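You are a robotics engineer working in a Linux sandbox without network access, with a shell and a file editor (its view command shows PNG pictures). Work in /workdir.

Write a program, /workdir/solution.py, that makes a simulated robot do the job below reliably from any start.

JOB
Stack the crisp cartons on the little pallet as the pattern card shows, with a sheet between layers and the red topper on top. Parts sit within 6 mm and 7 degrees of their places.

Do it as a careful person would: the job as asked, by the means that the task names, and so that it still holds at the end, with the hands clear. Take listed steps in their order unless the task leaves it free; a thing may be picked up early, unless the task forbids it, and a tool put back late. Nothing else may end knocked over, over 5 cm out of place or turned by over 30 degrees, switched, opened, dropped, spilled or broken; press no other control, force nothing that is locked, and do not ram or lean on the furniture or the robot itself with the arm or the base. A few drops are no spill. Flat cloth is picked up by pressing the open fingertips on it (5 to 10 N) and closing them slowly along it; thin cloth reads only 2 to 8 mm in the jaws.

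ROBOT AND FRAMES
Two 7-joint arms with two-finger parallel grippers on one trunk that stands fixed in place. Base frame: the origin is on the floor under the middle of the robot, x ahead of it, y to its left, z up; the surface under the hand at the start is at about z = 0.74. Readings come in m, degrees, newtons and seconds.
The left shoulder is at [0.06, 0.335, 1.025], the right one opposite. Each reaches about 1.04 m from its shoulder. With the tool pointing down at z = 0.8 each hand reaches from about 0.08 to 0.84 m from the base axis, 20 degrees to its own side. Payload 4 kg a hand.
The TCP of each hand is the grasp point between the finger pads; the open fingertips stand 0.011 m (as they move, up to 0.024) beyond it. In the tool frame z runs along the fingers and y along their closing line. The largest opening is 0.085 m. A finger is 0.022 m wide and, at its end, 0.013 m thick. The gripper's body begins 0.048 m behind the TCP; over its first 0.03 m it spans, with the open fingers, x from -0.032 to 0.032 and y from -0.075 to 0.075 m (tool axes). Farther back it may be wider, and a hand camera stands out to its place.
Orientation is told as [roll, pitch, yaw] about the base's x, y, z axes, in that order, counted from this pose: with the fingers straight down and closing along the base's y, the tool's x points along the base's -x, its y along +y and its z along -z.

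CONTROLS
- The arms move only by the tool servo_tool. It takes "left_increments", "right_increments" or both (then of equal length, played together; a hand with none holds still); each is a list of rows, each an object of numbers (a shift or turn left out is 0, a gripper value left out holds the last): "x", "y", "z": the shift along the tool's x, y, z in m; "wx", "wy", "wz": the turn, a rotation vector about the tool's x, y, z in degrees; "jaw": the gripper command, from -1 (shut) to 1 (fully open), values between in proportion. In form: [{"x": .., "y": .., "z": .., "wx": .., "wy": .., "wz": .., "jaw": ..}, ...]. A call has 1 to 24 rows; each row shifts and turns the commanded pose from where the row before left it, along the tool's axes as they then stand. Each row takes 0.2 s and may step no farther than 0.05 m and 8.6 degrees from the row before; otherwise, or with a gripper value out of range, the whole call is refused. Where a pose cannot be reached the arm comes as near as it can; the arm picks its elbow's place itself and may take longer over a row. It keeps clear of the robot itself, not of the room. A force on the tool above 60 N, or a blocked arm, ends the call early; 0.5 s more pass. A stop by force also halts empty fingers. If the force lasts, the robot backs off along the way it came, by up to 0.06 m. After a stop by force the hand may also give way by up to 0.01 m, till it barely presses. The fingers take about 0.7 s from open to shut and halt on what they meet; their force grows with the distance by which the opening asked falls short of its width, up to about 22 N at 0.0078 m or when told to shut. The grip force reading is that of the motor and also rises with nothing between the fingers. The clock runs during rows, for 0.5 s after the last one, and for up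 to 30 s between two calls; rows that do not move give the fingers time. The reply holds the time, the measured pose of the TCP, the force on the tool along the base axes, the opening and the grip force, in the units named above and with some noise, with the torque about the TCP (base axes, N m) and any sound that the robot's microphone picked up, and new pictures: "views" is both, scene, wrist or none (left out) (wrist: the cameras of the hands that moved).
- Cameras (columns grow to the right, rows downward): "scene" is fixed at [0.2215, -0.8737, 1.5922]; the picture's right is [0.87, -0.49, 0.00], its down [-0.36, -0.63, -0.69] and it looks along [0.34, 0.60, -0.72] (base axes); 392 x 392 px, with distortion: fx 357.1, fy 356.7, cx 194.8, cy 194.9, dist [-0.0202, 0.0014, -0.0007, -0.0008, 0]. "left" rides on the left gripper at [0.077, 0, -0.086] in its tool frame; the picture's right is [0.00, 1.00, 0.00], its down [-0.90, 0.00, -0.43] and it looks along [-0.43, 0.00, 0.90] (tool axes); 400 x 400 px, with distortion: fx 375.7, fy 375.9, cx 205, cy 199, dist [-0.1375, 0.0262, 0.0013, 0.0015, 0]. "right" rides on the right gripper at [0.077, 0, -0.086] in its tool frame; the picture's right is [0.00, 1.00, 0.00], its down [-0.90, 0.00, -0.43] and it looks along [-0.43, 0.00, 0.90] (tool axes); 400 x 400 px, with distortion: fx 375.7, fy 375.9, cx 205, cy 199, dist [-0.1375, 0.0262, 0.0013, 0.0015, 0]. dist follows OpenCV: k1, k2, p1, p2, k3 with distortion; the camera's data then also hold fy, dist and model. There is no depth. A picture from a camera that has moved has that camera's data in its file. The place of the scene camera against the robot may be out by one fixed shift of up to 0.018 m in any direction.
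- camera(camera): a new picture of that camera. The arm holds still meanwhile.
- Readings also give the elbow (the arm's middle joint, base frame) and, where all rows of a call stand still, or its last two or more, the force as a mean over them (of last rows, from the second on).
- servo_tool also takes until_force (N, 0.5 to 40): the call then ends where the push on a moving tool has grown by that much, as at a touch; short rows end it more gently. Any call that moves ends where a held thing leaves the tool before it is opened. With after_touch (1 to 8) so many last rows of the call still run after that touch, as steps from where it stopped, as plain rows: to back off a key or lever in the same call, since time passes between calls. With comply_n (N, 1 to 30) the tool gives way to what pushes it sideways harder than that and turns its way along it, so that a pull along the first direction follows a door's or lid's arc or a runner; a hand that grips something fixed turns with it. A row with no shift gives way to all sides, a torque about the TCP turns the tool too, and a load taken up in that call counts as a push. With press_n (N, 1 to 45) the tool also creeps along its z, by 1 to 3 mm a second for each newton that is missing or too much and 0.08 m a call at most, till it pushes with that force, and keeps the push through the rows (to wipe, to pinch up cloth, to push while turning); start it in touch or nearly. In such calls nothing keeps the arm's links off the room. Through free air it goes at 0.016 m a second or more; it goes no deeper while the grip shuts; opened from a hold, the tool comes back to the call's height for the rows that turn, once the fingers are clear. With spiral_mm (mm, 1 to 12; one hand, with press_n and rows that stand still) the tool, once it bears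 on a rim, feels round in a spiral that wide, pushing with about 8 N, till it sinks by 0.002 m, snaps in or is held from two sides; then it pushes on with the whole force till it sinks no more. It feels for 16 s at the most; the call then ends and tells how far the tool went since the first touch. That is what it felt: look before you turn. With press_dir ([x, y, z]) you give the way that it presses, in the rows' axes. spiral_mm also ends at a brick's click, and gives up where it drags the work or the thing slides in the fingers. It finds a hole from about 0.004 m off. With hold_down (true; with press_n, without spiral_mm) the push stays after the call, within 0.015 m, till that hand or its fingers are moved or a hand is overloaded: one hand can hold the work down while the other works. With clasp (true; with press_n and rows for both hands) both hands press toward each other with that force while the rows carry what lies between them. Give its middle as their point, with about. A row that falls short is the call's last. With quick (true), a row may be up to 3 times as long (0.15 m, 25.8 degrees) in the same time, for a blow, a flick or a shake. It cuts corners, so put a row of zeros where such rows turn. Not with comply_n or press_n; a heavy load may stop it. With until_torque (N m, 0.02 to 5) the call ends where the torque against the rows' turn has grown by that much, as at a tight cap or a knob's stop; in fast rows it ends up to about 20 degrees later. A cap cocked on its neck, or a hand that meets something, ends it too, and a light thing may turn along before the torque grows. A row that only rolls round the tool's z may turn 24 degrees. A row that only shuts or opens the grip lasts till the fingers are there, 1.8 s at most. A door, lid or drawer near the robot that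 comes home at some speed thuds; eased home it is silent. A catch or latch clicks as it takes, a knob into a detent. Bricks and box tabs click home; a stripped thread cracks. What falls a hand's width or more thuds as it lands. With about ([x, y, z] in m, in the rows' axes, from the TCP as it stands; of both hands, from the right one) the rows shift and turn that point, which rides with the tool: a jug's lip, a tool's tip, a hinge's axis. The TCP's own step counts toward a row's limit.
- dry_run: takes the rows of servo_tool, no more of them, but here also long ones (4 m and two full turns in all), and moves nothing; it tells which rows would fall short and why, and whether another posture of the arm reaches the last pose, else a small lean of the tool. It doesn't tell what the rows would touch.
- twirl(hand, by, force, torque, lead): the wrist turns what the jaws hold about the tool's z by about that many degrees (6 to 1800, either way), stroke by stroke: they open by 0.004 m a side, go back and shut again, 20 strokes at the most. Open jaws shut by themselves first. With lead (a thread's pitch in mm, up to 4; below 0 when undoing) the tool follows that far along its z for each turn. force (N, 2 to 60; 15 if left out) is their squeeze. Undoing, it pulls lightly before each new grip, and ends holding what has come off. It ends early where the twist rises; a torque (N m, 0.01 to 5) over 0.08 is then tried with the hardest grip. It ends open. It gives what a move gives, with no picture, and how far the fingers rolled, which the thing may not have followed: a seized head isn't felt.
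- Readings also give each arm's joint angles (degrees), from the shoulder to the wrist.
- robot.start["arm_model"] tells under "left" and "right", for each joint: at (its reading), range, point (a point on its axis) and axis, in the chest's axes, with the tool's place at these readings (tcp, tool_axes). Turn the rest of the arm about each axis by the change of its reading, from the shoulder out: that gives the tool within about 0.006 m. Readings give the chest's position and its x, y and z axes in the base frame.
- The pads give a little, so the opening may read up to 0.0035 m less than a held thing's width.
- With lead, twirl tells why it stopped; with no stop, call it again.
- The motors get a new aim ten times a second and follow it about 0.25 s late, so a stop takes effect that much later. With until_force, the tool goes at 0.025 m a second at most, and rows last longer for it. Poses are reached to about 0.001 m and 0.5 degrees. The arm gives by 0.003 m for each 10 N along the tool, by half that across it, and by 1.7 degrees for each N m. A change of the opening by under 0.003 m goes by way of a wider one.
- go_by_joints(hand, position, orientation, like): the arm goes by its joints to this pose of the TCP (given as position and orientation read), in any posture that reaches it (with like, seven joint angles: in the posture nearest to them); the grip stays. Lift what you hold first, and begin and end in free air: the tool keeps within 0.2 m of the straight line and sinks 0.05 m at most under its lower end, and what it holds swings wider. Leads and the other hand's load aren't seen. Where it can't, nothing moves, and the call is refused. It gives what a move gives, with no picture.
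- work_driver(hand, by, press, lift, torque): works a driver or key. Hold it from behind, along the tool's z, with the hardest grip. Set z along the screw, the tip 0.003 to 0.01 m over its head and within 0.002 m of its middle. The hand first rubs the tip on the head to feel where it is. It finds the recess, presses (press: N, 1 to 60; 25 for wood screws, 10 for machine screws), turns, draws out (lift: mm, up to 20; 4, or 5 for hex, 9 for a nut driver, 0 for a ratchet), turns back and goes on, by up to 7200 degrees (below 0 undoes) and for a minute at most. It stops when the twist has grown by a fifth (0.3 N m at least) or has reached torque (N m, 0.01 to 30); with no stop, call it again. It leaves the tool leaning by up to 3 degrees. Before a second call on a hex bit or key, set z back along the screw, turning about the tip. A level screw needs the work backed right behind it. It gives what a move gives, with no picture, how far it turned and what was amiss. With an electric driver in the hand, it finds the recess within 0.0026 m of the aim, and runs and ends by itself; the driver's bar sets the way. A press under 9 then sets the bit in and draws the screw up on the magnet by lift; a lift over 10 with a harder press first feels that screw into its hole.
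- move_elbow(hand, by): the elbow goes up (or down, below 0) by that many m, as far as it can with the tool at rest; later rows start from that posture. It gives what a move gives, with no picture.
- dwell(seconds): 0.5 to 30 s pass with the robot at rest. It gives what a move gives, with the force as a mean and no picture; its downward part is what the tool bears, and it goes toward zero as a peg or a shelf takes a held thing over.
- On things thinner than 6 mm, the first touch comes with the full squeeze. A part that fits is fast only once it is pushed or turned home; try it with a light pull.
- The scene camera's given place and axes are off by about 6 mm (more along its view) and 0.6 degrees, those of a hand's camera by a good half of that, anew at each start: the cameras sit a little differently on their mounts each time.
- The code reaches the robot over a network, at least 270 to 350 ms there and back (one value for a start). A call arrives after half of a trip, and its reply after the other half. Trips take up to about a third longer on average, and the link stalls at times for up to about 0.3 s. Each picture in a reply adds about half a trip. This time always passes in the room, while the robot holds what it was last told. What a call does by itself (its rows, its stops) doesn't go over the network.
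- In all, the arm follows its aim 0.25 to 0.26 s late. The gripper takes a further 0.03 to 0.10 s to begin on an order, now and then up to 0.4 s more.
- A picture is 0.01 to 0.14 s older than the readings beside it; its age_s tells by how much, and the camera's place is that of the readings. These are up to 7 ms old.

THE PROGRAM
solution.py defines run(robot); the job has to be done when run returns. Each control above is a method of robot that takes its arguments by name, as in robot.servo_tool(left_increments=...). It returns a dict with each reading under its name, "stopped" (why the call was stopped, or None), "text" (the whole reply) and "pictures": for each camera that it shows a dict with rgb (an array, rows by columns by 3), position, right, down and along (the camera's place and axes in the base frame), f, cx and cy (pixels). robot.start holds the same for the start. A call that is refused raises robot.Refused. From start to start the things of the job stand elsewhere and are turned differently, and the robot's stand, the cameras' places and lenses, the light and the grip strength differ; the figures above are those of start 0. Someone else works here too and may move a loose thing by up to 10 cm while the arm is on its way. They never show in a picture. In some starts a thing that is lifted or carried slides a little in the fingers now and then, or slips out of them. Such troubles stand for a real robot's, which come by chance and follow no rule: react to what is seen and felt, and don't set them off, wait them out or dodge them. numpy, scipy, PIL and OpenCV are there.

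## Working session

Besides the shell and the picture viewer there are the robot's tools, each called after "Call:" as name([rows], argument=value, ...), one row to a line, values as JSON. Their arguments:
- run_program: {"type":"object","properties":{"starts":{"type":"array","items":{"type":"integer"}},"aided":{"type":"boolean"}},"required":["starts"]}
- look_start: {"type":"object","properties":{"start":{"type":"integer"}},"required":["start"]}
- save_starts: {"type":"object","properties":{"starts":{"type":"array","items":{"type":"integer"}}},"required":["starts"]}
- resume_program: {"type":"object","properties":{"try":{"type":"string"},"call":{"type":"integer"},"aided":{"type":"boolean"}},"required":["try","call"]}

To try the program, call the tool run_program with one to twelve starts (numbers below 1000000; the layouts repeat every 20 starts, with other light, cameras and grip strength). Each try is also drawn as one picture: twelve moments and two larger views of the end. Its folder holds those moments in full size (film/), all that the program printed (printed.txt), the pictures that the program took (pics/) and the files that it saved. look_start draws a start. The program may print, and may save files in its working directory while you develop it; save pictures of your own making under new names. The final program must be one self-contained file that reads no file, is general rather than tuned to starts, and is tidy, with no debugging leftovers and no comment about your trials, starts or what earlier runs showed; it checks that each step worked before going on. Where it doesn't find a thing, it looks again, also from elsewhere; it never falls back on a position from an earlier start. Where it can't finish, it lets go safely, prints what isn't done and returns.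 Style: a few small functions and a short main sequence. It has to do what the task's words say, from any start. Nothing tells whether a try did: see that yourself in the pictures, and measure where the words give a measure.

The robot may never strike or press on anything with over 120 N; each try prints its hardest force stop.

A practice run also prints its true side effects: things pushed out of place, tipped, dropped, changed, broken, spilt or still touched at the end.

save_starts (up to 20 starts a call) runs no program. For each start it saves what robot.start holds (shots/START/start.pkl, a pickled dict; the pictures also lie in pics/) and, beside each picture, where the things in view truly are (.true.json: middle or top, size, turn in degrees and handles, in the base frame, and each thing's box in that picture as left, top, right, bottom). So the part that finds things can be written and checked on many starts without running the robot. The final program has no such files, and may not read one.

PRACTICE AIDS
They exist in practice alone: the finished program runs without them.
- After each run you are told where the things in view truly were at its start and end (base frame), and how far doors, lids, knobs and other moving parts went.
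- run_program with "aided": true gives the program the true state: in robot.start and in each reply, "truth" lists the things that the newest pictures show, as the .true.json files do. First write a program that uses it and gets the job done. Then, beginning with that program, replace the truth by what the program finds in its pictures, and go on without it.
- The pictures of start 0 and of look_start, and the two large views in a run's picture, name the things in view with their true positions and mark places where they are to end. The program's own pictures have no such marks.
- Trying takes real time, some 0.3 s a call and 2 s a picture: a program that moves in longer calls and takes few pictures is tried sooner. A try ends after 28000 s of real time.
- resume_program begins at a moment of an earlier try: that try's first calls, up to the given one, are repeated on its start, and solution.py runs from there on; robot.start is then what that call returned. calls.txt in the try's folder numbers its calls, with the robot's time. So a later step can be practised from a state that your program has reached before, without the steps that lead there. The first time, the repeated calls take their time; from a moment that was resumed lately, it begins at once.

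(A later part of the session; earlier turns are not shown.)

View /workdir/v/m.png

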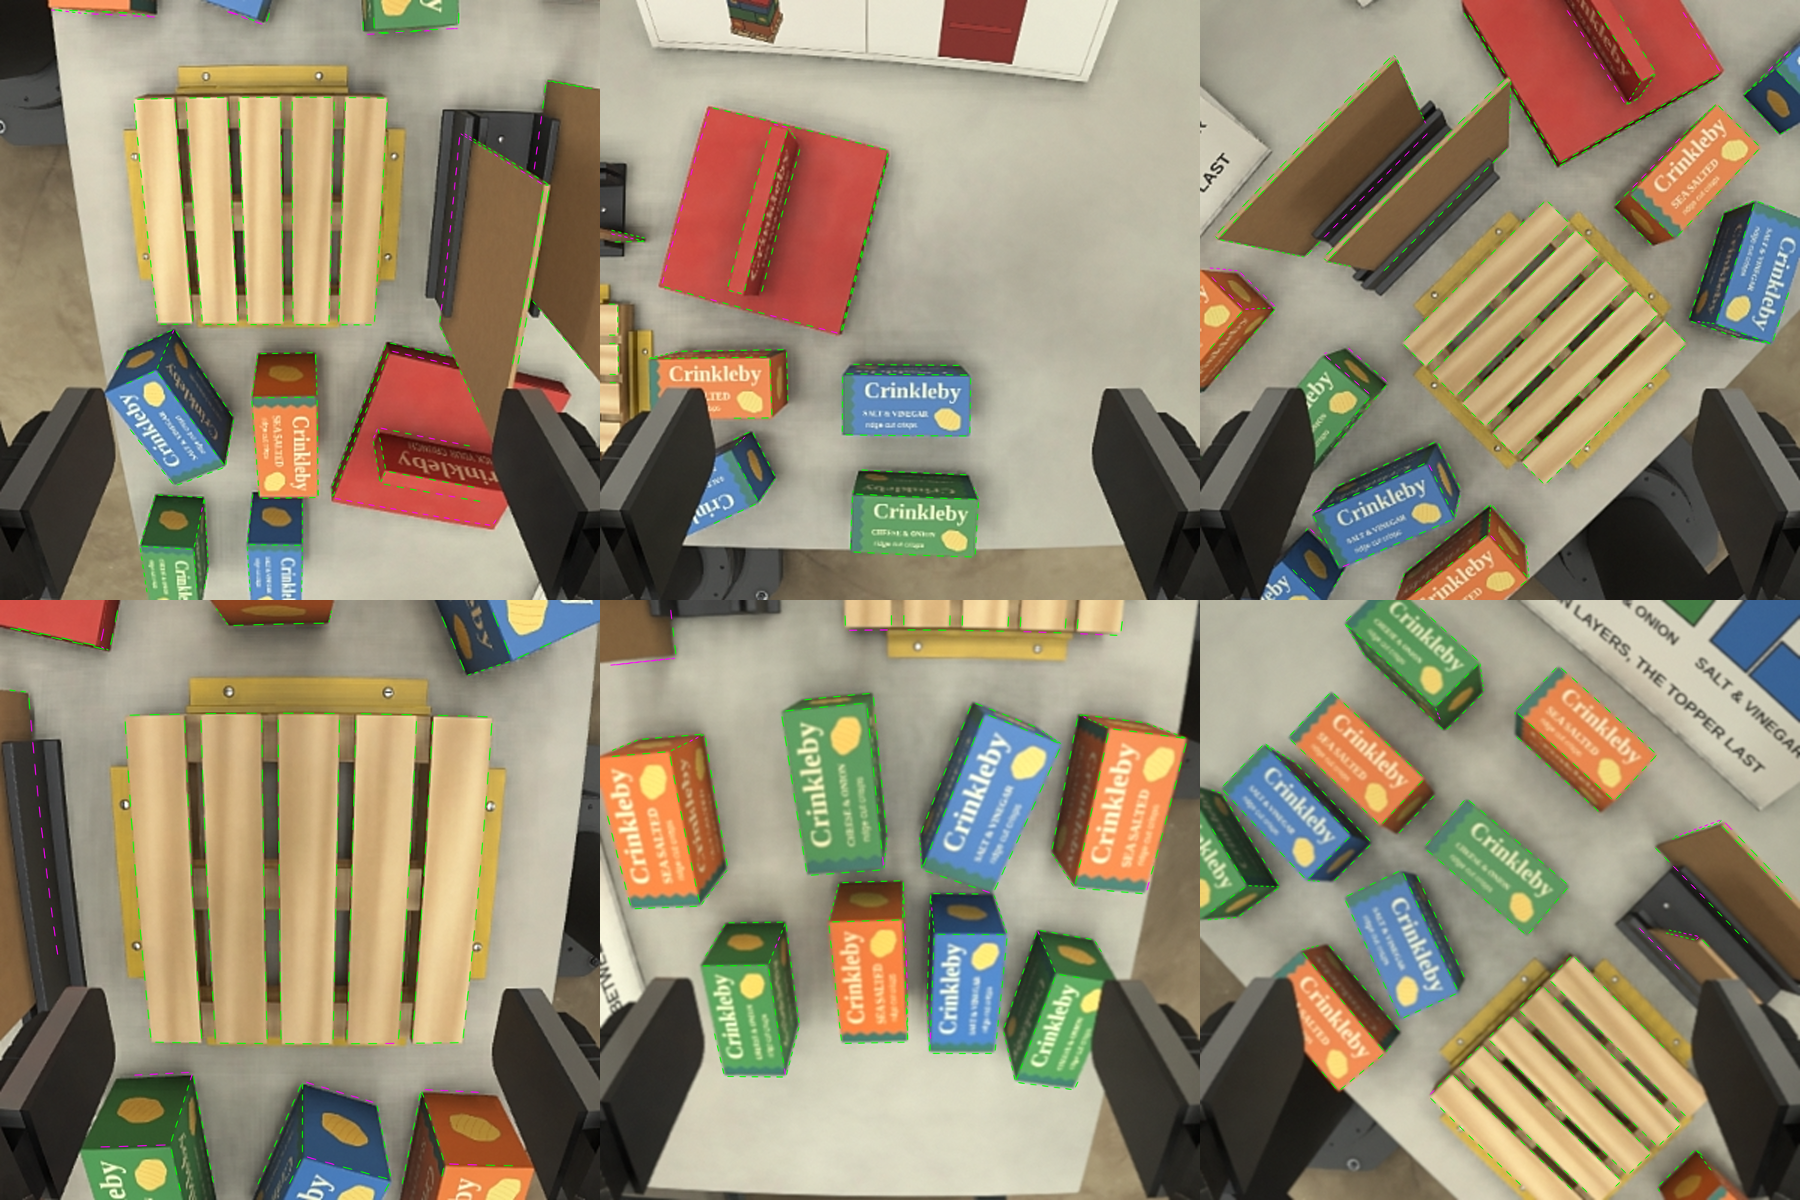

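```bash
cd /workdir; ls; cat src/a_geom.py; cat src/b_vision.py
```

```text
an1.py
dev.py
fit1.pkl
mont.py
mv.py
pics
runs
shots
solution.py
src
start0
t1.py
t2.py
tr.py
v
"""Stack the crisp cartons on the pallet as the pattern card shows.

Everything is found with the hand cameras: colours give rough places, and a fit of each thing's
edges gives exact ones (and the error of the cameras' mounts). Lengths are in m, angles in degrees.
"""
import itertools

import cv2
import numpy as np
from scipy import ndimage
from scipy.spatial.transform import Rotation

TABLE = 0.74
CARTON = np.array([0.104, 0.050, 0.066])
SHEET = np.array([0.158, 0.158, 0.003])
PALLET_HEIGHT = 0.032
TOPPER_PLATE = 0.014
TOPPER_HEIGHT = 0.071

# The pattern card: pinwheels of four, bottom to top; the middle one is mirrored.
LAYERS = (("orange", 1), ("green", -1), ("blue", 1))
COLOURS = tuple(colour for colour, _ in LAYERS)
PINWHEEL = (0.027, 0.054)

# Boxes (middle, size) in each thing's own frame.
SHAPES = {colour: [((0, 0, 0), CARTON)] for colour in COLOURS}
SHAPES["sheet"] = [((0, 0, 0), SHEET)]
SHAPES["pallet"] = [((0, 0.0355 * i, 0), (0.170, 0.028, 0)) for i in range(-2, 3)]
SHAPES["topper"] = [((0, 0, TOPPER_PLATE / 2), (0.172, 0.172, TOPPER_PLATE)),
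                    ((0, 0, (TOPPER_HEIGHT + TOPPER_PLATE) / 2),
                     (0.140, 0.014, TOPPER_HEIGHT - TOPPER_PLATE))]

FINGERS_DOWN = np.diag([-1.0, 1.0, -1.0, 1.0])


# ---------------------------------------------------------------- geometry

def frame(x=0.0, y=0.0, z=0.0, roll=0.0, pitch=0.0, yaw=0.0):
    matrix = np.eye(4)
    matrix[:3, :3] = Rotation.from_euler("xyz", [roll, pitch, yaw], degrees=True).as_matrix()
    matrix[:3, 3] = x, y, z
    return matrix


def angles(matrix):
    return Rotation.from_matrix(matrix[:3, :3]).as_euler("xyz", degrees=True)


def inv(matrix):
    return np.linalg.inv(matrix)


def apply(matrix, points):
    return np.asarray(points) @ matrix[:3, :3].T + matrix[:3, 3]


def nudged(matrix, twist):
    """The frame after a shift and a turn (radians) along its own axes."""
    step = frame(*twist[:3])
    step[:3, :3] = Rotation.from_rotvec(twist[3:]).as_matrix()
    return matrix @ step


def shifted(matrix, x=0.0, y=0.0, z=0.0):
    return frame(x, y, z) @ matrix


def boxes_at(pose, shape):
    """Boxes as (frame, half size)."""
    boxes = []
    for middle, size in shape:
        at = pose.copy()
        at[:3, 3] = apply(pose, middle)
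        boxes.append((at, np.array(size) / 2))
    return boxes


def box_edges(shape, spacing):
    """Middles and spans of short pieces of all edges of these boxes."""
    middles, spans = [], []
    for middle, size in shape:
        for axis in np.flatnonzero(size):
            count = int(np.ceil(size[axis] / spacing))
            steps = [np.unique([-side / 2, side / 2]) for side in size]
            steps[axis] = ((np.arange(count) + 0.5) / count - 0.5) * size[axis]
            for point in itertools.product(*steps):
                middles.append(np.add(middle, point))
                spans.append(np.eye(3)[axis] * size[axis] / count)
    return np.array(middles), np.array(spans)


def distance(points, boxes):
    """Distance of each point from the nearest box, below zero inside."""
    nearest = np.full(np.shape(points)[:-1], 1.0)
    for at, half in boxes:
        out = np.abs((points - at[:3, 3]) @ at[:3, :3]) - half
        gap = np.linalg.norm(np.maximum(out, 0), axis=-1) + np.minimum(out.max(-1), 0)
        nearest = np.minimum(nearest, gap)
    return nearest


def hidden(eye, points, boxes, grow):
    """Which points lie behind one of the boxes, seen from the eye."""
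    result = np.zeros(len(points), bool)
    rays = points - eye
    end = 1 - 4 * max(grow, 0) / np.linalg.norm(rays, axis=1)
    for at, half in boxes:
        start = ((eye - at[:3, 3]) @ at[:3, :3])[:, None]
        rate = at[:3, :3].T @ rays.T + 1e-12
        reach = np.maximum(half + grow, 0)[:, None]
        one, other = (-reach - start) / rate, (reach - start) / rate
        enter, leave = np.minimum(one, other).max(0), np.maximum(one, other).min(0)
        result |= (enter < leave) & (enter < end) & (leave > 0)
    return result


def fingertip(opening):
    """How far the fingertips stand beyond the TCP."""
    return np.sqrt(0.0575 ** 2 - (opening / 2 - 0.0055) ** 2) - 0.033


def finger_shape(opening):
    tip, shape = fingertip(opening), []
    for side in (-1, 1):
        shape += [((0, side * (opening / 2 + 0.007), tip - 0.019), (0.022, 0.014, 0.038)),
                  ((0, side * (opening / 2 + 0.018), tip - 0.067), (0.038, 0.032, 0.054))]
    return shape


def hand_shape(opening):
    return finger_shape(opening) + [
        ((0, 0, -0.095), (0.076, 0.130, 0.070)),        # gripper body
        ((0, 0, -0.240), (0.096, 0.096, 0.240)),        # wrist
        ((0.072, 0, -0.096), (0.064, 0.036, 0.048)),    # camera
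        ((0.060, 0, -0.152), (0.040, 0.096, 0.036)),    # housing above the camera
        ((-0.048, 0, -0.100), (0.024, 0.030, 0.040))]   # plug


class Thing:
    def __init__(self, kind, pose):
        self.kind, self.pose = kind, pose
        self.shape = SHAPES[kind]

    @property
    def place(self):
        return self.pose[:3, 3]

    def boxes(self):
        return boxes_at(self.pose, self.shape)


def boxes_of(things, but=None):
    return [box for thing in things if thing is not but for box in thing.boxes()]


# ---------------------------------------------------------------- seeing

# Hue, saturation and brightness (against the table's) after white balance.
TINTS = {"orange": ((9, 26), (0.30, 1), (0.2, 9)), "green": ((95, 190), (0.16, 1), (0.15, 9)),
         "blue": ((200, 235), (0.25, 1), (0.15, 9)), "band": ((150, 200), (0.16, 1), (0.15, 9)),
         "topper": ((-12, 8), (0.40, 1), (0.2, 9)), "sheet": ((23, 34), (0.34, 0.58), (0.2, 1.15)),
         "pallet": ((27, 50), (0.12, 0.42), (0.85, 9))}
EDGE_PIECE = 0.012
EDGE_CONTRAST = 3.0


class Camera:
    """What is learnt about a hand camera: the error of its mount and its colour of grey."""

    def __init__(self):
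        self.mount = np.eye(4)
        self.greys = []

    def learn_grey(self, rgb):
        pixels = rgb[:240:4, ::4].reshape(-1, 3) + 1.0
        top = pixels.max(1)
        grey = pixels[(pixels.min(1) > 0.68 * top) & (top > 110) & (top < 253)]
        if len(self.greys) < 8 and len(grey) > 500:
            self.greys.append(np.median(grey, axis=0))

    @property
    def grey(self):
        return np.median(self.greys, axis=0) if self.greys else np.full(3, 190.0)


class View:
    """One picture of a hand camera."""

    def __init__(self, picture, camera, tool, opening):
        self.camera, self.tool, self.lens = camera, tool, picture
        self.rgb = cv2.GaussianBlur(np.float32(picture["rgb"]), (0, 0), 0.7)
        self.given = frame(*picture["position"])
        self.given[:3, :3] = np.transpose([picture[axis] for axis in ("right", "down", "along")])
        self.fingers = boxes_at(tool, finger_shape(opening))
        self.masks = {}
        camera.learn_grey(self.rgb)

    @property
    def pose(self):
        return self.given @ self.camera.mount

    def project(self, points):
        local = apply(inv(self.pose), points)
        depth = np.maximum(local[..., 2], 1e-3)
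        x, y = np.clip(local[..., 0] / depth, -1.2, 1.2), np.clip(local[..., 1] / depth, -1.2, 1.2)
        k1, k2, p1, p2, k3 = self.lens["dist"]
        r2 = x * x + y * y
        radial = 1 + r2 * (k1 + r2 * (k2 + r2 * k3))
        u = x * radial + 2 * p1 * x * y + p2 * (r2 + 2 * x * x)
        v = y * radial + 2 * p2 * x * y + p1 * (r2 + 2 * y * y)
        return np.stack([self.lens["f"] * u + self.lens["cx"],
                         self.lens["fy"] * v + self.lens["cy"]], -1)

    def shows(self, points, obstacles=()):
        pixels, eye = self.project(points), self.pose[:3, 3]
        seen = ((pixels > 4) & (pixels < np.array(self.rgb.shape[1::-1]) - 5)).all(1)
        low = seen & (pixels[:, 1] > self.lens["cy"])
        seen[low] = ~hidden(eye, points[low], self.fingers, 0.002)
        seen[seen] = ~hidden(eye, points[seen], obstacles, 0.0007)
        return seen

    def tinted(self, name):
        hsv = cv2.cvtColor(np.float32(self.rgb / self.camera.grey), cv2.COLOR_RGB2HSV)
        hsv[..., 0] = (hsv[..., 0] + 30) % 360 - 30
        low, high = np.transpose(TINTS[name])
        return ((hsv >= low) & (hsv <= high)).all(-1)

    def mask(self, kind):
        """Where the picture has this kind's colour; a carton's print counts as carton."""
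        if kind not in self.masks:
            mask = self.tinted(kind)
            if kind in COLOURS:
                mask = ndimage.binary_closing(np.pad(mask | self.tinted("band"), 3, "edge"),
                                              iterations=2)[3:-3, 3:-3]
                mask = ndimage.binary_fill_holes(mask)
            self.masks[kind] = np.float32(mask)
        return self.masks[kind]


def sample(image, pixels):
    flat = np.float32(pixels).reshape(-1, 2)
    padded = np.pad(flat, ((0, 512 - len(flat) % 512), (0, 0))).reshape(-1, 512, 2)
    values = cv2.remap(image, padded, None, cv2.INTER_LINEAR, borderMode=cv2.BORDER_REPLICATE)
    return values.reshape(-1, *image.shape[2:])[:len(flat)].reshape(*pixels.shape[:-1], *image.shape[2:])


EDGES = {kind: box_edges(shape, EDGE_PIECE) for kind, shape in SHAPES.items()}


def visible_edges(thing, view, obstacles):
    middles, spans = EDGES[thing.kind]
    middles, spans = apply(thing.pose, middles), spans @ thing.pose[:3, :3].T
    keep = view.shows(middles)
    keep[keep] = ~hidden(view.pose[:3, 3], middles[keep], thing.boxes(), -0.0002)
    for end in (-0.35, 0.35):
        keep[keep] = view.shows((middles + end * spans)[keep], obstacles)
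    keep &= np.linalg.norm(view.project(middles + spans) - view.project(middles), axis=1) > 3
    return middles[keep], spans[keep]


def edge_offsets(view, middles, spans, reach):
    """Normals of the edge pieces in the picture, and how far along them a real edge lies."""
    along = view.project(middles[:, None] + np.linspace(-0.35, 0.35, 5)[:, None] * spans[:, None])
    normals = (along[:, -1] - along[:, 0]) @ [[0, 1], [-1, 0]]
    normals /= np.linalg.norm(normals, axis=1, keepdims=True)
    steps = np.arange(-reach - 1, reach + 1.1, 0.5)
    profile = sample(view.rgb, along[:, :, None] + steps[:, None] * normals[:, None, None]).mean(1)
    slope = np.linalg.norm(profile[:, 2:] - profile[:, :-2], axis=-1)
    before, here, after, steps = slope[:, :-2], slope[:, 1:-1], slope[:, 2:], steps[2:-2]
    peaks = (here >= before) & (here > after) & (here > EDGE_CONTRAST)
    best = (np.arange(len(here)), (peaks * np.sqrt(here) * np.exp(-(steps / reach) ** 2)).argmax(1))
    fine = (after - before)[best] / np.maximum((2 * here - before - after)[best], 1e-6)
    return normals, np.where(peaks[best], steps[best[1]] + 0.25 * fine, np.nan)


def edge_equations(thing, view, obstacles, reach):
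    """Offsets of the edges, and their change with a nudge of the thing and of the camera."""
    middles, spans = visible_edges(thing, view, obstacles)
    if len(middles) == 0:
        return np.zeros(0), np.zeros((0, 6)), np.zeros((0, 6))
    normals, offsets = edge_offsets(view, middles, spans, reach)
    moved = view.project(middles[:, None] + 1e-5 * np.eye(3)) - view.project(middles)[:, None]
    pull = np.einsum("nij,nj->ni", moved, normals) / 1e-5
    rates = []
    for pose in (thing.pose, view.pose):
        local = pull @ pose[:3, :3]
        rates.append(np.hstack([local, np.cross(apply(inv(pose), middles), local)]))
    return offsets, rates[0], -rates[1]


def resting(thing):
    """The nudges that keep a thing on its support: two shifts and a turn about the vertical."""
    axes = thing.pose[:3, :3]
    return np.transpose([[*axes[0], 0, 0, 0], [*axes[1], 0, 0, 0], [0, 0, 0, *axes[2]]])


def fit(things, views, others=(), reaches=(6, 4, 3, 2, 2), freedom=resting, cameras=()):
    """Move the things (and the cameras' mounts) till their edges match the pictures."""
    for reach in reaches:
        ways = [freedom(thing) for thing in things]
        starts = np.cumsum([0] + [way.shape[1] for way in ways] + [6] * len(cameras))
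        rows, offsets = [], []
        for i, thing in enumerate(things):
            near = [other for other in [*things, *others]
                    if np.linalg.norm(other.place - thing.place) < 0.3]
            obstacles = boxes_of(near, but=thing)
            for view in views:
                offset, by_thing, by_camera = edge_equations(thing, view, obstacles, reach)
                row = np.zeros((len(offset), starts[-1]))
                row[:, starts[i]:starts[i + 1]] = by_thing @ ways[i]
                if view.camera in cameras:
                    first = starts[len(things) + cameras.index(view.camera)]
                    row[:, first:first + 6] = by_camera
                rows.append(row[np.isfinite(offset)])
                offsets.append(offset[np.isfinite(offset)])
        step = np.split(robust_solve(np.vstack(rows), np.concatenate(offsets), reach / 4), starts[1:])
        for thing, way, part in zip(things, ways, step):
            thing.pose = nudged(thing.pose, way @ part)
        for camera, part in zip(cameras, step[len(things):]):
            camera.mount = nudged(camera.mount, part)


def robust_solve(rows, offsets, scale):
    step, damping = np.zeros(rows.shape[1]), 2000 * np.eye(rows.shape[1])
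    for width in (4 * scale, 2 * scale, scale, scale):
        weighted = rows.T / (1 + ((offsets - rows @ step) / width) ** 2)
        step = np.linalg.solve(weighted @ rows + damping, weighted @ offsets)
    return step


def support(thing, views, others=()):
    """The share of the thing's visible edges that the pictures bear out (0 if too few show)."""
    obstacles = boxes_of(others, but=thing)
    offsets = np.concatenate([edge_equations(thing, view, obstacles, 2.5)[0] for view in views])
    return np.mean(np.abs(np.nan_to_num(offsets, nan=9)) < 1.3) if len(offsets) >= 10 else 0.0


CELL = 0.003
BENCH = ((0.12, 0.82), (-0.85, 0.55))


def bench_grid(height):
    xs, ys = (np.arange(low, high, CELL) for low, high in BENCH)
    return np.stack(np.meshgrid(xs, ys, [height], indexing="ij"), -1)[:, :, 0]


def colour_map(kind, views, height, others):
    """On a level plane over the bench: the share of the views that see this kind's colour."""
    grid = bench_grid(height)
    points = grid.reshape(-1, 3)
    votes, voters = np.zeros(len(points)), np.zeros(len(points))
    tall = [(at, half) for at, half in boxes_of(others)
            if at[2, 3] + np.abs(at[2, :3]) @ half > height + 0.01]
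    for view in views:
        seen = view.shows(points, tall)
        votes[seen] += sample(view.mask(kind), view.project(points[seen]))
        voters += seen
    return np.float32((votes / (voters + 0.1)) ** 2).reshape(grid.shape[:2])


def outline_kernel(thing):
    """Positive on the thing's footprint, negative on a rim round it."""
    span = np.arange(-45, 46) * CELL
    points = np.stack(np.meshgrid(span, span, [0], indexing="ij"), -1)[:, :, 0]
    columns = [(shifted(at, z=-at[2, 3]), half + np.abs(at[2, :3])) for at, half in thing.boxes()]
    gap = distance(points, columns)
    inside, rim = gap < CELL / 2, (gap >= CELL / 2) & (gap < 0.014)
    return np.float32(inside / inside.sum() - rim / rim.sum())


def guesses(kind, lie, height, views, others, count):
    """The likeliest places for a thing that lies like this, by its colour at this height."""
    colours, yaws = colour_map(kind, views, height, others), np.arange(0, 180, 5)
    scores = np.array([cv2.filter2D(colours, -1, outline_kernel(Thing(kind, frame(yaw=yaw) @ lie)),
                                    borderType=cv2.BORDER_CONSTANT) for yaw in yaws])
    best, found = scores.max(0), []
    while len(found) < count and best.max() > 0.15:
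        i, j = np.unravel_index(best.argmax(), best.shape)
        at = frame(BENCH[0][0] + i * CELL, BENCH[1][0] + j * CELL, yaw=yaws[scores[:, i, j].argmax()])
        found.append(Thing(kind, at @ lie))
        found[-1].score = best.max()
        best[distance(bench_grid(height), found[-1].boxes()) < 0.024] = 0
    return found
```

```bash
cd /workdir; cat dev.py; cat t2.py; cat mv.py; cat solution.py; cat tr.py; cat mont.py; nproc
```

```text
import pickle,glob,time,sys
for f in sorted(glob.glob('/workdir/src/[ab]_*.py')): exec(open(f).read())
from mont import mont
def mkview(r,h,cams):
    return View(r['pictures'][h],cams[h],frame(*r[h+'_position'],*r[h+'_orientation'])@FINGERS_DOWN,r[h+'_grip_width'])
def load(d):
    L=pickle.load(open(d+'/log.pkl','rb')); cams={'left':Camera(),'right':Camera()}
    V=[mkview(r,h,cams) for t,h,r in L[1:] if r['pictures']]
    T=[]
    for t,h,r in L:
        for x in r.get('truth',[]):
            if not any(o['name']==x['name'] and np.linalg.norm(np.subtract(o['centre'],x['centre']))<.01 for o in T): T.append(x)
    return V,cams,T
def kindof(t):
    w=t['name'].split()
    return w[0] if w[-1]=='carton' else w[-1]
def err(th,T):
    c=[t for t in T if kindof(t)==th.kind]
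    t=min(c,key=lambda t:np.linalg.norm(th.place[:2]-t['centre'][:2]))
    yaw=np.degrees(np.arctan2(th.pose[1,0],th.pose[0,0]))
    return np.r_[(th.place[:2]-t['centre'][:2])*1e3,(yaw-t['yaw']+90)%180-90]
def draw(v,things,scale=2):
    im=cv2.resize(v.lens['rgb'][...,::-1],None,fx=scale,fy=scale,interpolation=cv2.INTER_CUBIC)
    for th in things:
        m,s=visible_edges(th,v,boxes_of(things,but=th))
        if not len(m): continue
        n,o=edge_offsets(v,m,s,2.5)
        for a,b,oo in zip(v.project(m-.25*s),v.project(m+.25*s),o):
            cv2.line(im,*[tuple(np.int32(((q+.5)*scale-.5)*16)) for q in (a,b)],(0,255,0) if abs(oo)<1.3 else (255,0,255),1,cv2.LINE_AA,4)
    return im
from dev import *
np.set_printoptions(precision=1,suppress=True,linewidth=200)
out={}
for d in sorted(glob.glob('runs/00[67]_*')):
    V,cams,T=load(d); t0=time.time(); print(d)
    th=guesses('pallet',frame(z=.772),.772,V,[],1)
    for c in COLOURS: th+=guesses(c,frame(z=.773),.806,V,[],3)
    t1=time.time()
    fit(th,V,cameras=list(cams.values()),reaches=(7,6,4,3,2,2))
    t2=time.time()
    for h,c in cams.items(): print('  ',h,c.mount[:3,3]*1e3,angles(c.mount).round(2).tolist(),end='')
    print()
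    sh=guesses('sheet',frame(z=.825,roll=90),.898,V,th,4)
    tp=guesses('topper',frame(z=.74),.754,V,th,1); tp.append(Thing('topper',tp[0].pose@frame(yaw=90)))
    ex=[]
    for c in COLOURS: ex+=guesses(c,frame(z=.773),.806,V,sh[:1],6)
    for t in sh+tp+ex:
        o=[x for x in th if np.linalg.norm(x.place-t.place)>.03]; fit([t],V,o); t.sup=support(t,V,o)
    print('   pallet',err(th[0],T),support(th[0],V,th))
    for g in (sh,tp,ex[:6],ex[6:12],ex[12:]): print('    ',g[0].kind,' '.join('%.2f/%.2f:%.1f,%.1f,%.1f'%(getattr(t,"score",0),t.sup,*err(t,T)) for t in g))
    print(t1-t0,t2-t1,time.time()-t2)
    al=[th[0]]+[t for t in sh+ex if t.sup>.55]+[max(tp,key=lambda t:t.sup)]
    out[d]=([(t.kind,t.pose) for t in al],{h:c.mount for h,c in cams.items()})
    if d.endswith('t0'): mont([draw(V[i],al) for i in (0,2,4,6,8,12)],'v/m.png',3,1.5)
pickle.dump(out,open('fit1.pkl','wb'))
import numpy as np, pickle, time
from scipy.spatial.transform import Rotation as Rot
DOWN=np.diag([-1.,1,-1])
def ori(r,p,y): return Rot.from_euler('xyz',[r,p,y],degrees=True).as_matrix()@DOWN
def rx(a): return Rot.from_euler('x',a,degrees=True).as_matrix()
class B:
    def __init__(s,robot):
        s.r=robot; s.last=robot.start; s.log=[]; s.cmd={h:s.pose(h) for h in ['left','right']}
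    def pose(s,h): return np.array(s.last[h+'_position']),ori(*s.last[h+'_orientation'])
    def rows(s,h,p,R,jaw=None,step=.045,turn=8):
        p0,R0=s.cmd[h]; w=Rot.from_matrix(R0.T@R).as_rotvec(degrees=True)
        n=int(max(1,np.ceil(np.linalg.norm(p-p0)/step),np.ceil(np.linalg.norm(w)/turn)))
        out=[]
        for i in range(n):
            Ri=R0@Rot.from_rotvec(w*i/n,degrees=True).as_matrix()
            d=Ri.T@(p-p0)/n
            r=dict(zip(['x','y','z','wx','wy','wz'],map(float,[*d,*(w/n)])))
            if jaw is not None: r['jaw']=jaw
            out.append(r)
        return out
    def rep(s,h,tag):
        p,R=s.cmd[h]; p1,R1=s.pose(h)
        print(tag,h,np.round(p,4),'err',np.round((p1-p)*1e3,1),np.round(Rot.from_matrix(R1@R.T).as_rotvec(degrees=True),2),s.last['stopped'],s.last[h+'_joint angles'],s.last[h+'_grip_width'],s.last[h+'_gripper_force'],s.last[h+'_force'],s.last['clock'],[k for k in s.last if k not in s.r.start and 'joints allow' not in k])
        s.log.append((tag,h,s.last))
    def go(s,h,p,R,jaw=None,views='none',tag='',step=.045,turn=8,still=0,**k):
        p=np.array(p,float); rows=s.rows(h,p,R,jaw,step,turn)+[{'x':0}]*still
        for i in range(0,len(rows),24):
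            s.last=s.r.servo_tool(**{h+'_increments':rows[i:i+24]},views=views if i+24>=len(rows) else 'none',**k)
        s.cmd[h]=(p,R); s.rep(h,tag)
        if s.last['stopped']: s.cmd[h]=s.pose(h)
        return s.last
    def dwell(s,h,t=1):
        s.last=s.r.dwell(seconds=t); s.rep(h,'  dwell')
    def jaw(s,h,w,views='none'):
        return s.go(h,*s.cmd[h],jaw=float(np.clip(w/.085*2-1,-1,1)),views=views,tag='jaw %.3f'%w)
    def save(s): pickle.dump(s.log,open('log.pkl','wb'))
import numpy as np, pickle, time
from scipy.spatial.transform import Rotation as Rot
DOWN=np.diag([-1.,1,-1])
SH={'left':np.array([.06,.335,1.025]),'right':np.array([.06,-.335,1.025])}
CAM=np.array([.077,0,-.086]); ALONG=np.array([-.43,0,.903])
def rot(p): return Rot.from_euler('xyz',p[3:],degrees=True).as_matrix()@DOWN
def wound(h,p):
    p=np.array(p,float); d=p[:3]-.31*rot(p)[:,2]-SH[h]; az=np.degrees(np.arctan2(d[1],d[0]))
    p[5]=az+(p[5]-az)%360
    return p
class B:
    def __init__(s,robot): s.r=robot; s.last=robot.start; s.log=[]
    def pose(s,h): return np.array(s.last[h+'_position']+s.last[h+'_orientation'])
    def go(s,h,goal,views='none',tag=''):
        a=wound(h,s.pose(h)); b=wound(h,goal)
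        n=int(max(1,np.ceil(np.linalg.norm(b[:3]-a[:3])/.045),np.ceil(np.abs(b[3:]-a[3:]).sum()/8)))
        P=np.linspace(a,b,n+1); rows=[]
        for p,q in zip(P,P[1:]):
            R=rot(p); rows.append(dict(zip(['x','y','z','wx','wy','wz'],map(float,[*(R.T@(q[:3]-p[:3])),*Rot.from_matrix(R.T@rot(q)).as_rotvec(degrees=True)]))))
        if views!='none': rows+=[{'x':0}]*2
        for i in range(0,len(rows),24):
            s.last=s.r.servo_tool(**{h+'_increments':rows[i:i+24]},views=views if i+24>=len(rows) else 'none')
        s.log.append((tag,h,s.last))
        e=s.pose(h)[:3]-b[:3]
        if tag or np.linalg.norm(e)>.005 or s.last['stopped']: print(tag,h,np.round(b,3),np.round(e*1e3,1),np.round(Rot.from_matrix(rot(s.pose(h))@rot(b).T).as_rotvec(degrees=True),2),s.last['stopped'],s.last[h+'_joint angles'])
def eye(t,yaw,pitch,d):
    p=np.array([0,0,0,0,pitch,yaw],float); p[:3]=np.array([*t,.78])-rot(p)@(CAM+d*ALONG); return p
V={'left':[((.52,.10),90,0,.40),((.40,.26),130,25,.48),((.56,.24),180,25,.48),((.38,.06),180,25,.48),((.55,.0),225,25,.46),((.45,.05),270,0,.40)],
   'right':[((.50,-.22),-90,0,.42),((.40,-.52),-130,25,.48),((.56,-.50),-180,25,.48),((.38,-.30),-180,25,.48),((.52,-.16),-225,25,.46),((.45,-.25),-270,0,.40)]}
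PARK={'left':[.32,.55,1.12,0,0,200],'right':[.32,-.62,1.12,0,0,-220]}
def run(robot):
    b=B(robot); t=time.time()
    pal=[t for t in robot.start['truth'] if 'pallet' in t['name']][0]['centre']
    p=b.pose('left'); b.go('left',[pal[0]+.12,pal[1]+.3,1.13,0,-22,0],views='wrist'); b.log[-1]=('card',)+b.log[-1][1:]
    b.go('left',[.32,.55,1.12,0,0,90])
    for h in ['right','left']:
        for v in V[h]: b.go(h,eye(*v),views='wrist')
        if h=='right':
            for yaw in (-270,-90): b.go(h,eye(pal[:2],yaw,8,.27),views='wrist')
            g=[.42,-.2,1.0,0,0,-120]
            for i in range(4): b.go(h,g,tag='s')
        b.go(h,PARK[h])
    pickle.dump(b.log,open('log.pkl','wb')); print('real',time.time()-t)
import json,pickle,numpy as np
def truth(s):
    out=[]
    for c in ['scene','left','right']:
        for t in json.load(open(f'shots/{s}/pics/000_{c}.true.json'))['things']:
            if not any(o['name']==t['name'] and o['centre']==t['centre'] for o in out): out.append(t)
    return out
def start(s): return pickle.load(open(f'shots/{s}/start.pkl','rb'))
import cv2,sys,numpy as np
def mont(files,out,cols=3,scale=1.,rot=False):
    ims=[]
    for f in files:
        im=cv2.imread(f) if isinstance(f,str) else f
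        if rot: im=im[::-1,::-1]
        im=cv2.resize(im,(int(400*scale),)*2,interpolation=cv2.INTER_CUBIC if scale>1 else cv2.INTER_AREA)
        if isinstance(f,str): cv2.putText(im,f.split('/')[-1][:-4],(3,14),0,.45,(255,0,255),1,cv2.LINE_AA)
        ims.append(im)
    while len(ims)%cols: ims.append(ims[0]*0)
    cv2.imwrite(out,np.vstack([np.hstack(ims[i:i+cols]) for i in range(0,len(ims),cols)]))
if __name__=='__main__':
    mont(sys.argv[4:],'v/m.png',int(sys.argv[1]),float(sys.argv[2]),sys.argv[3]=='r')
2
```

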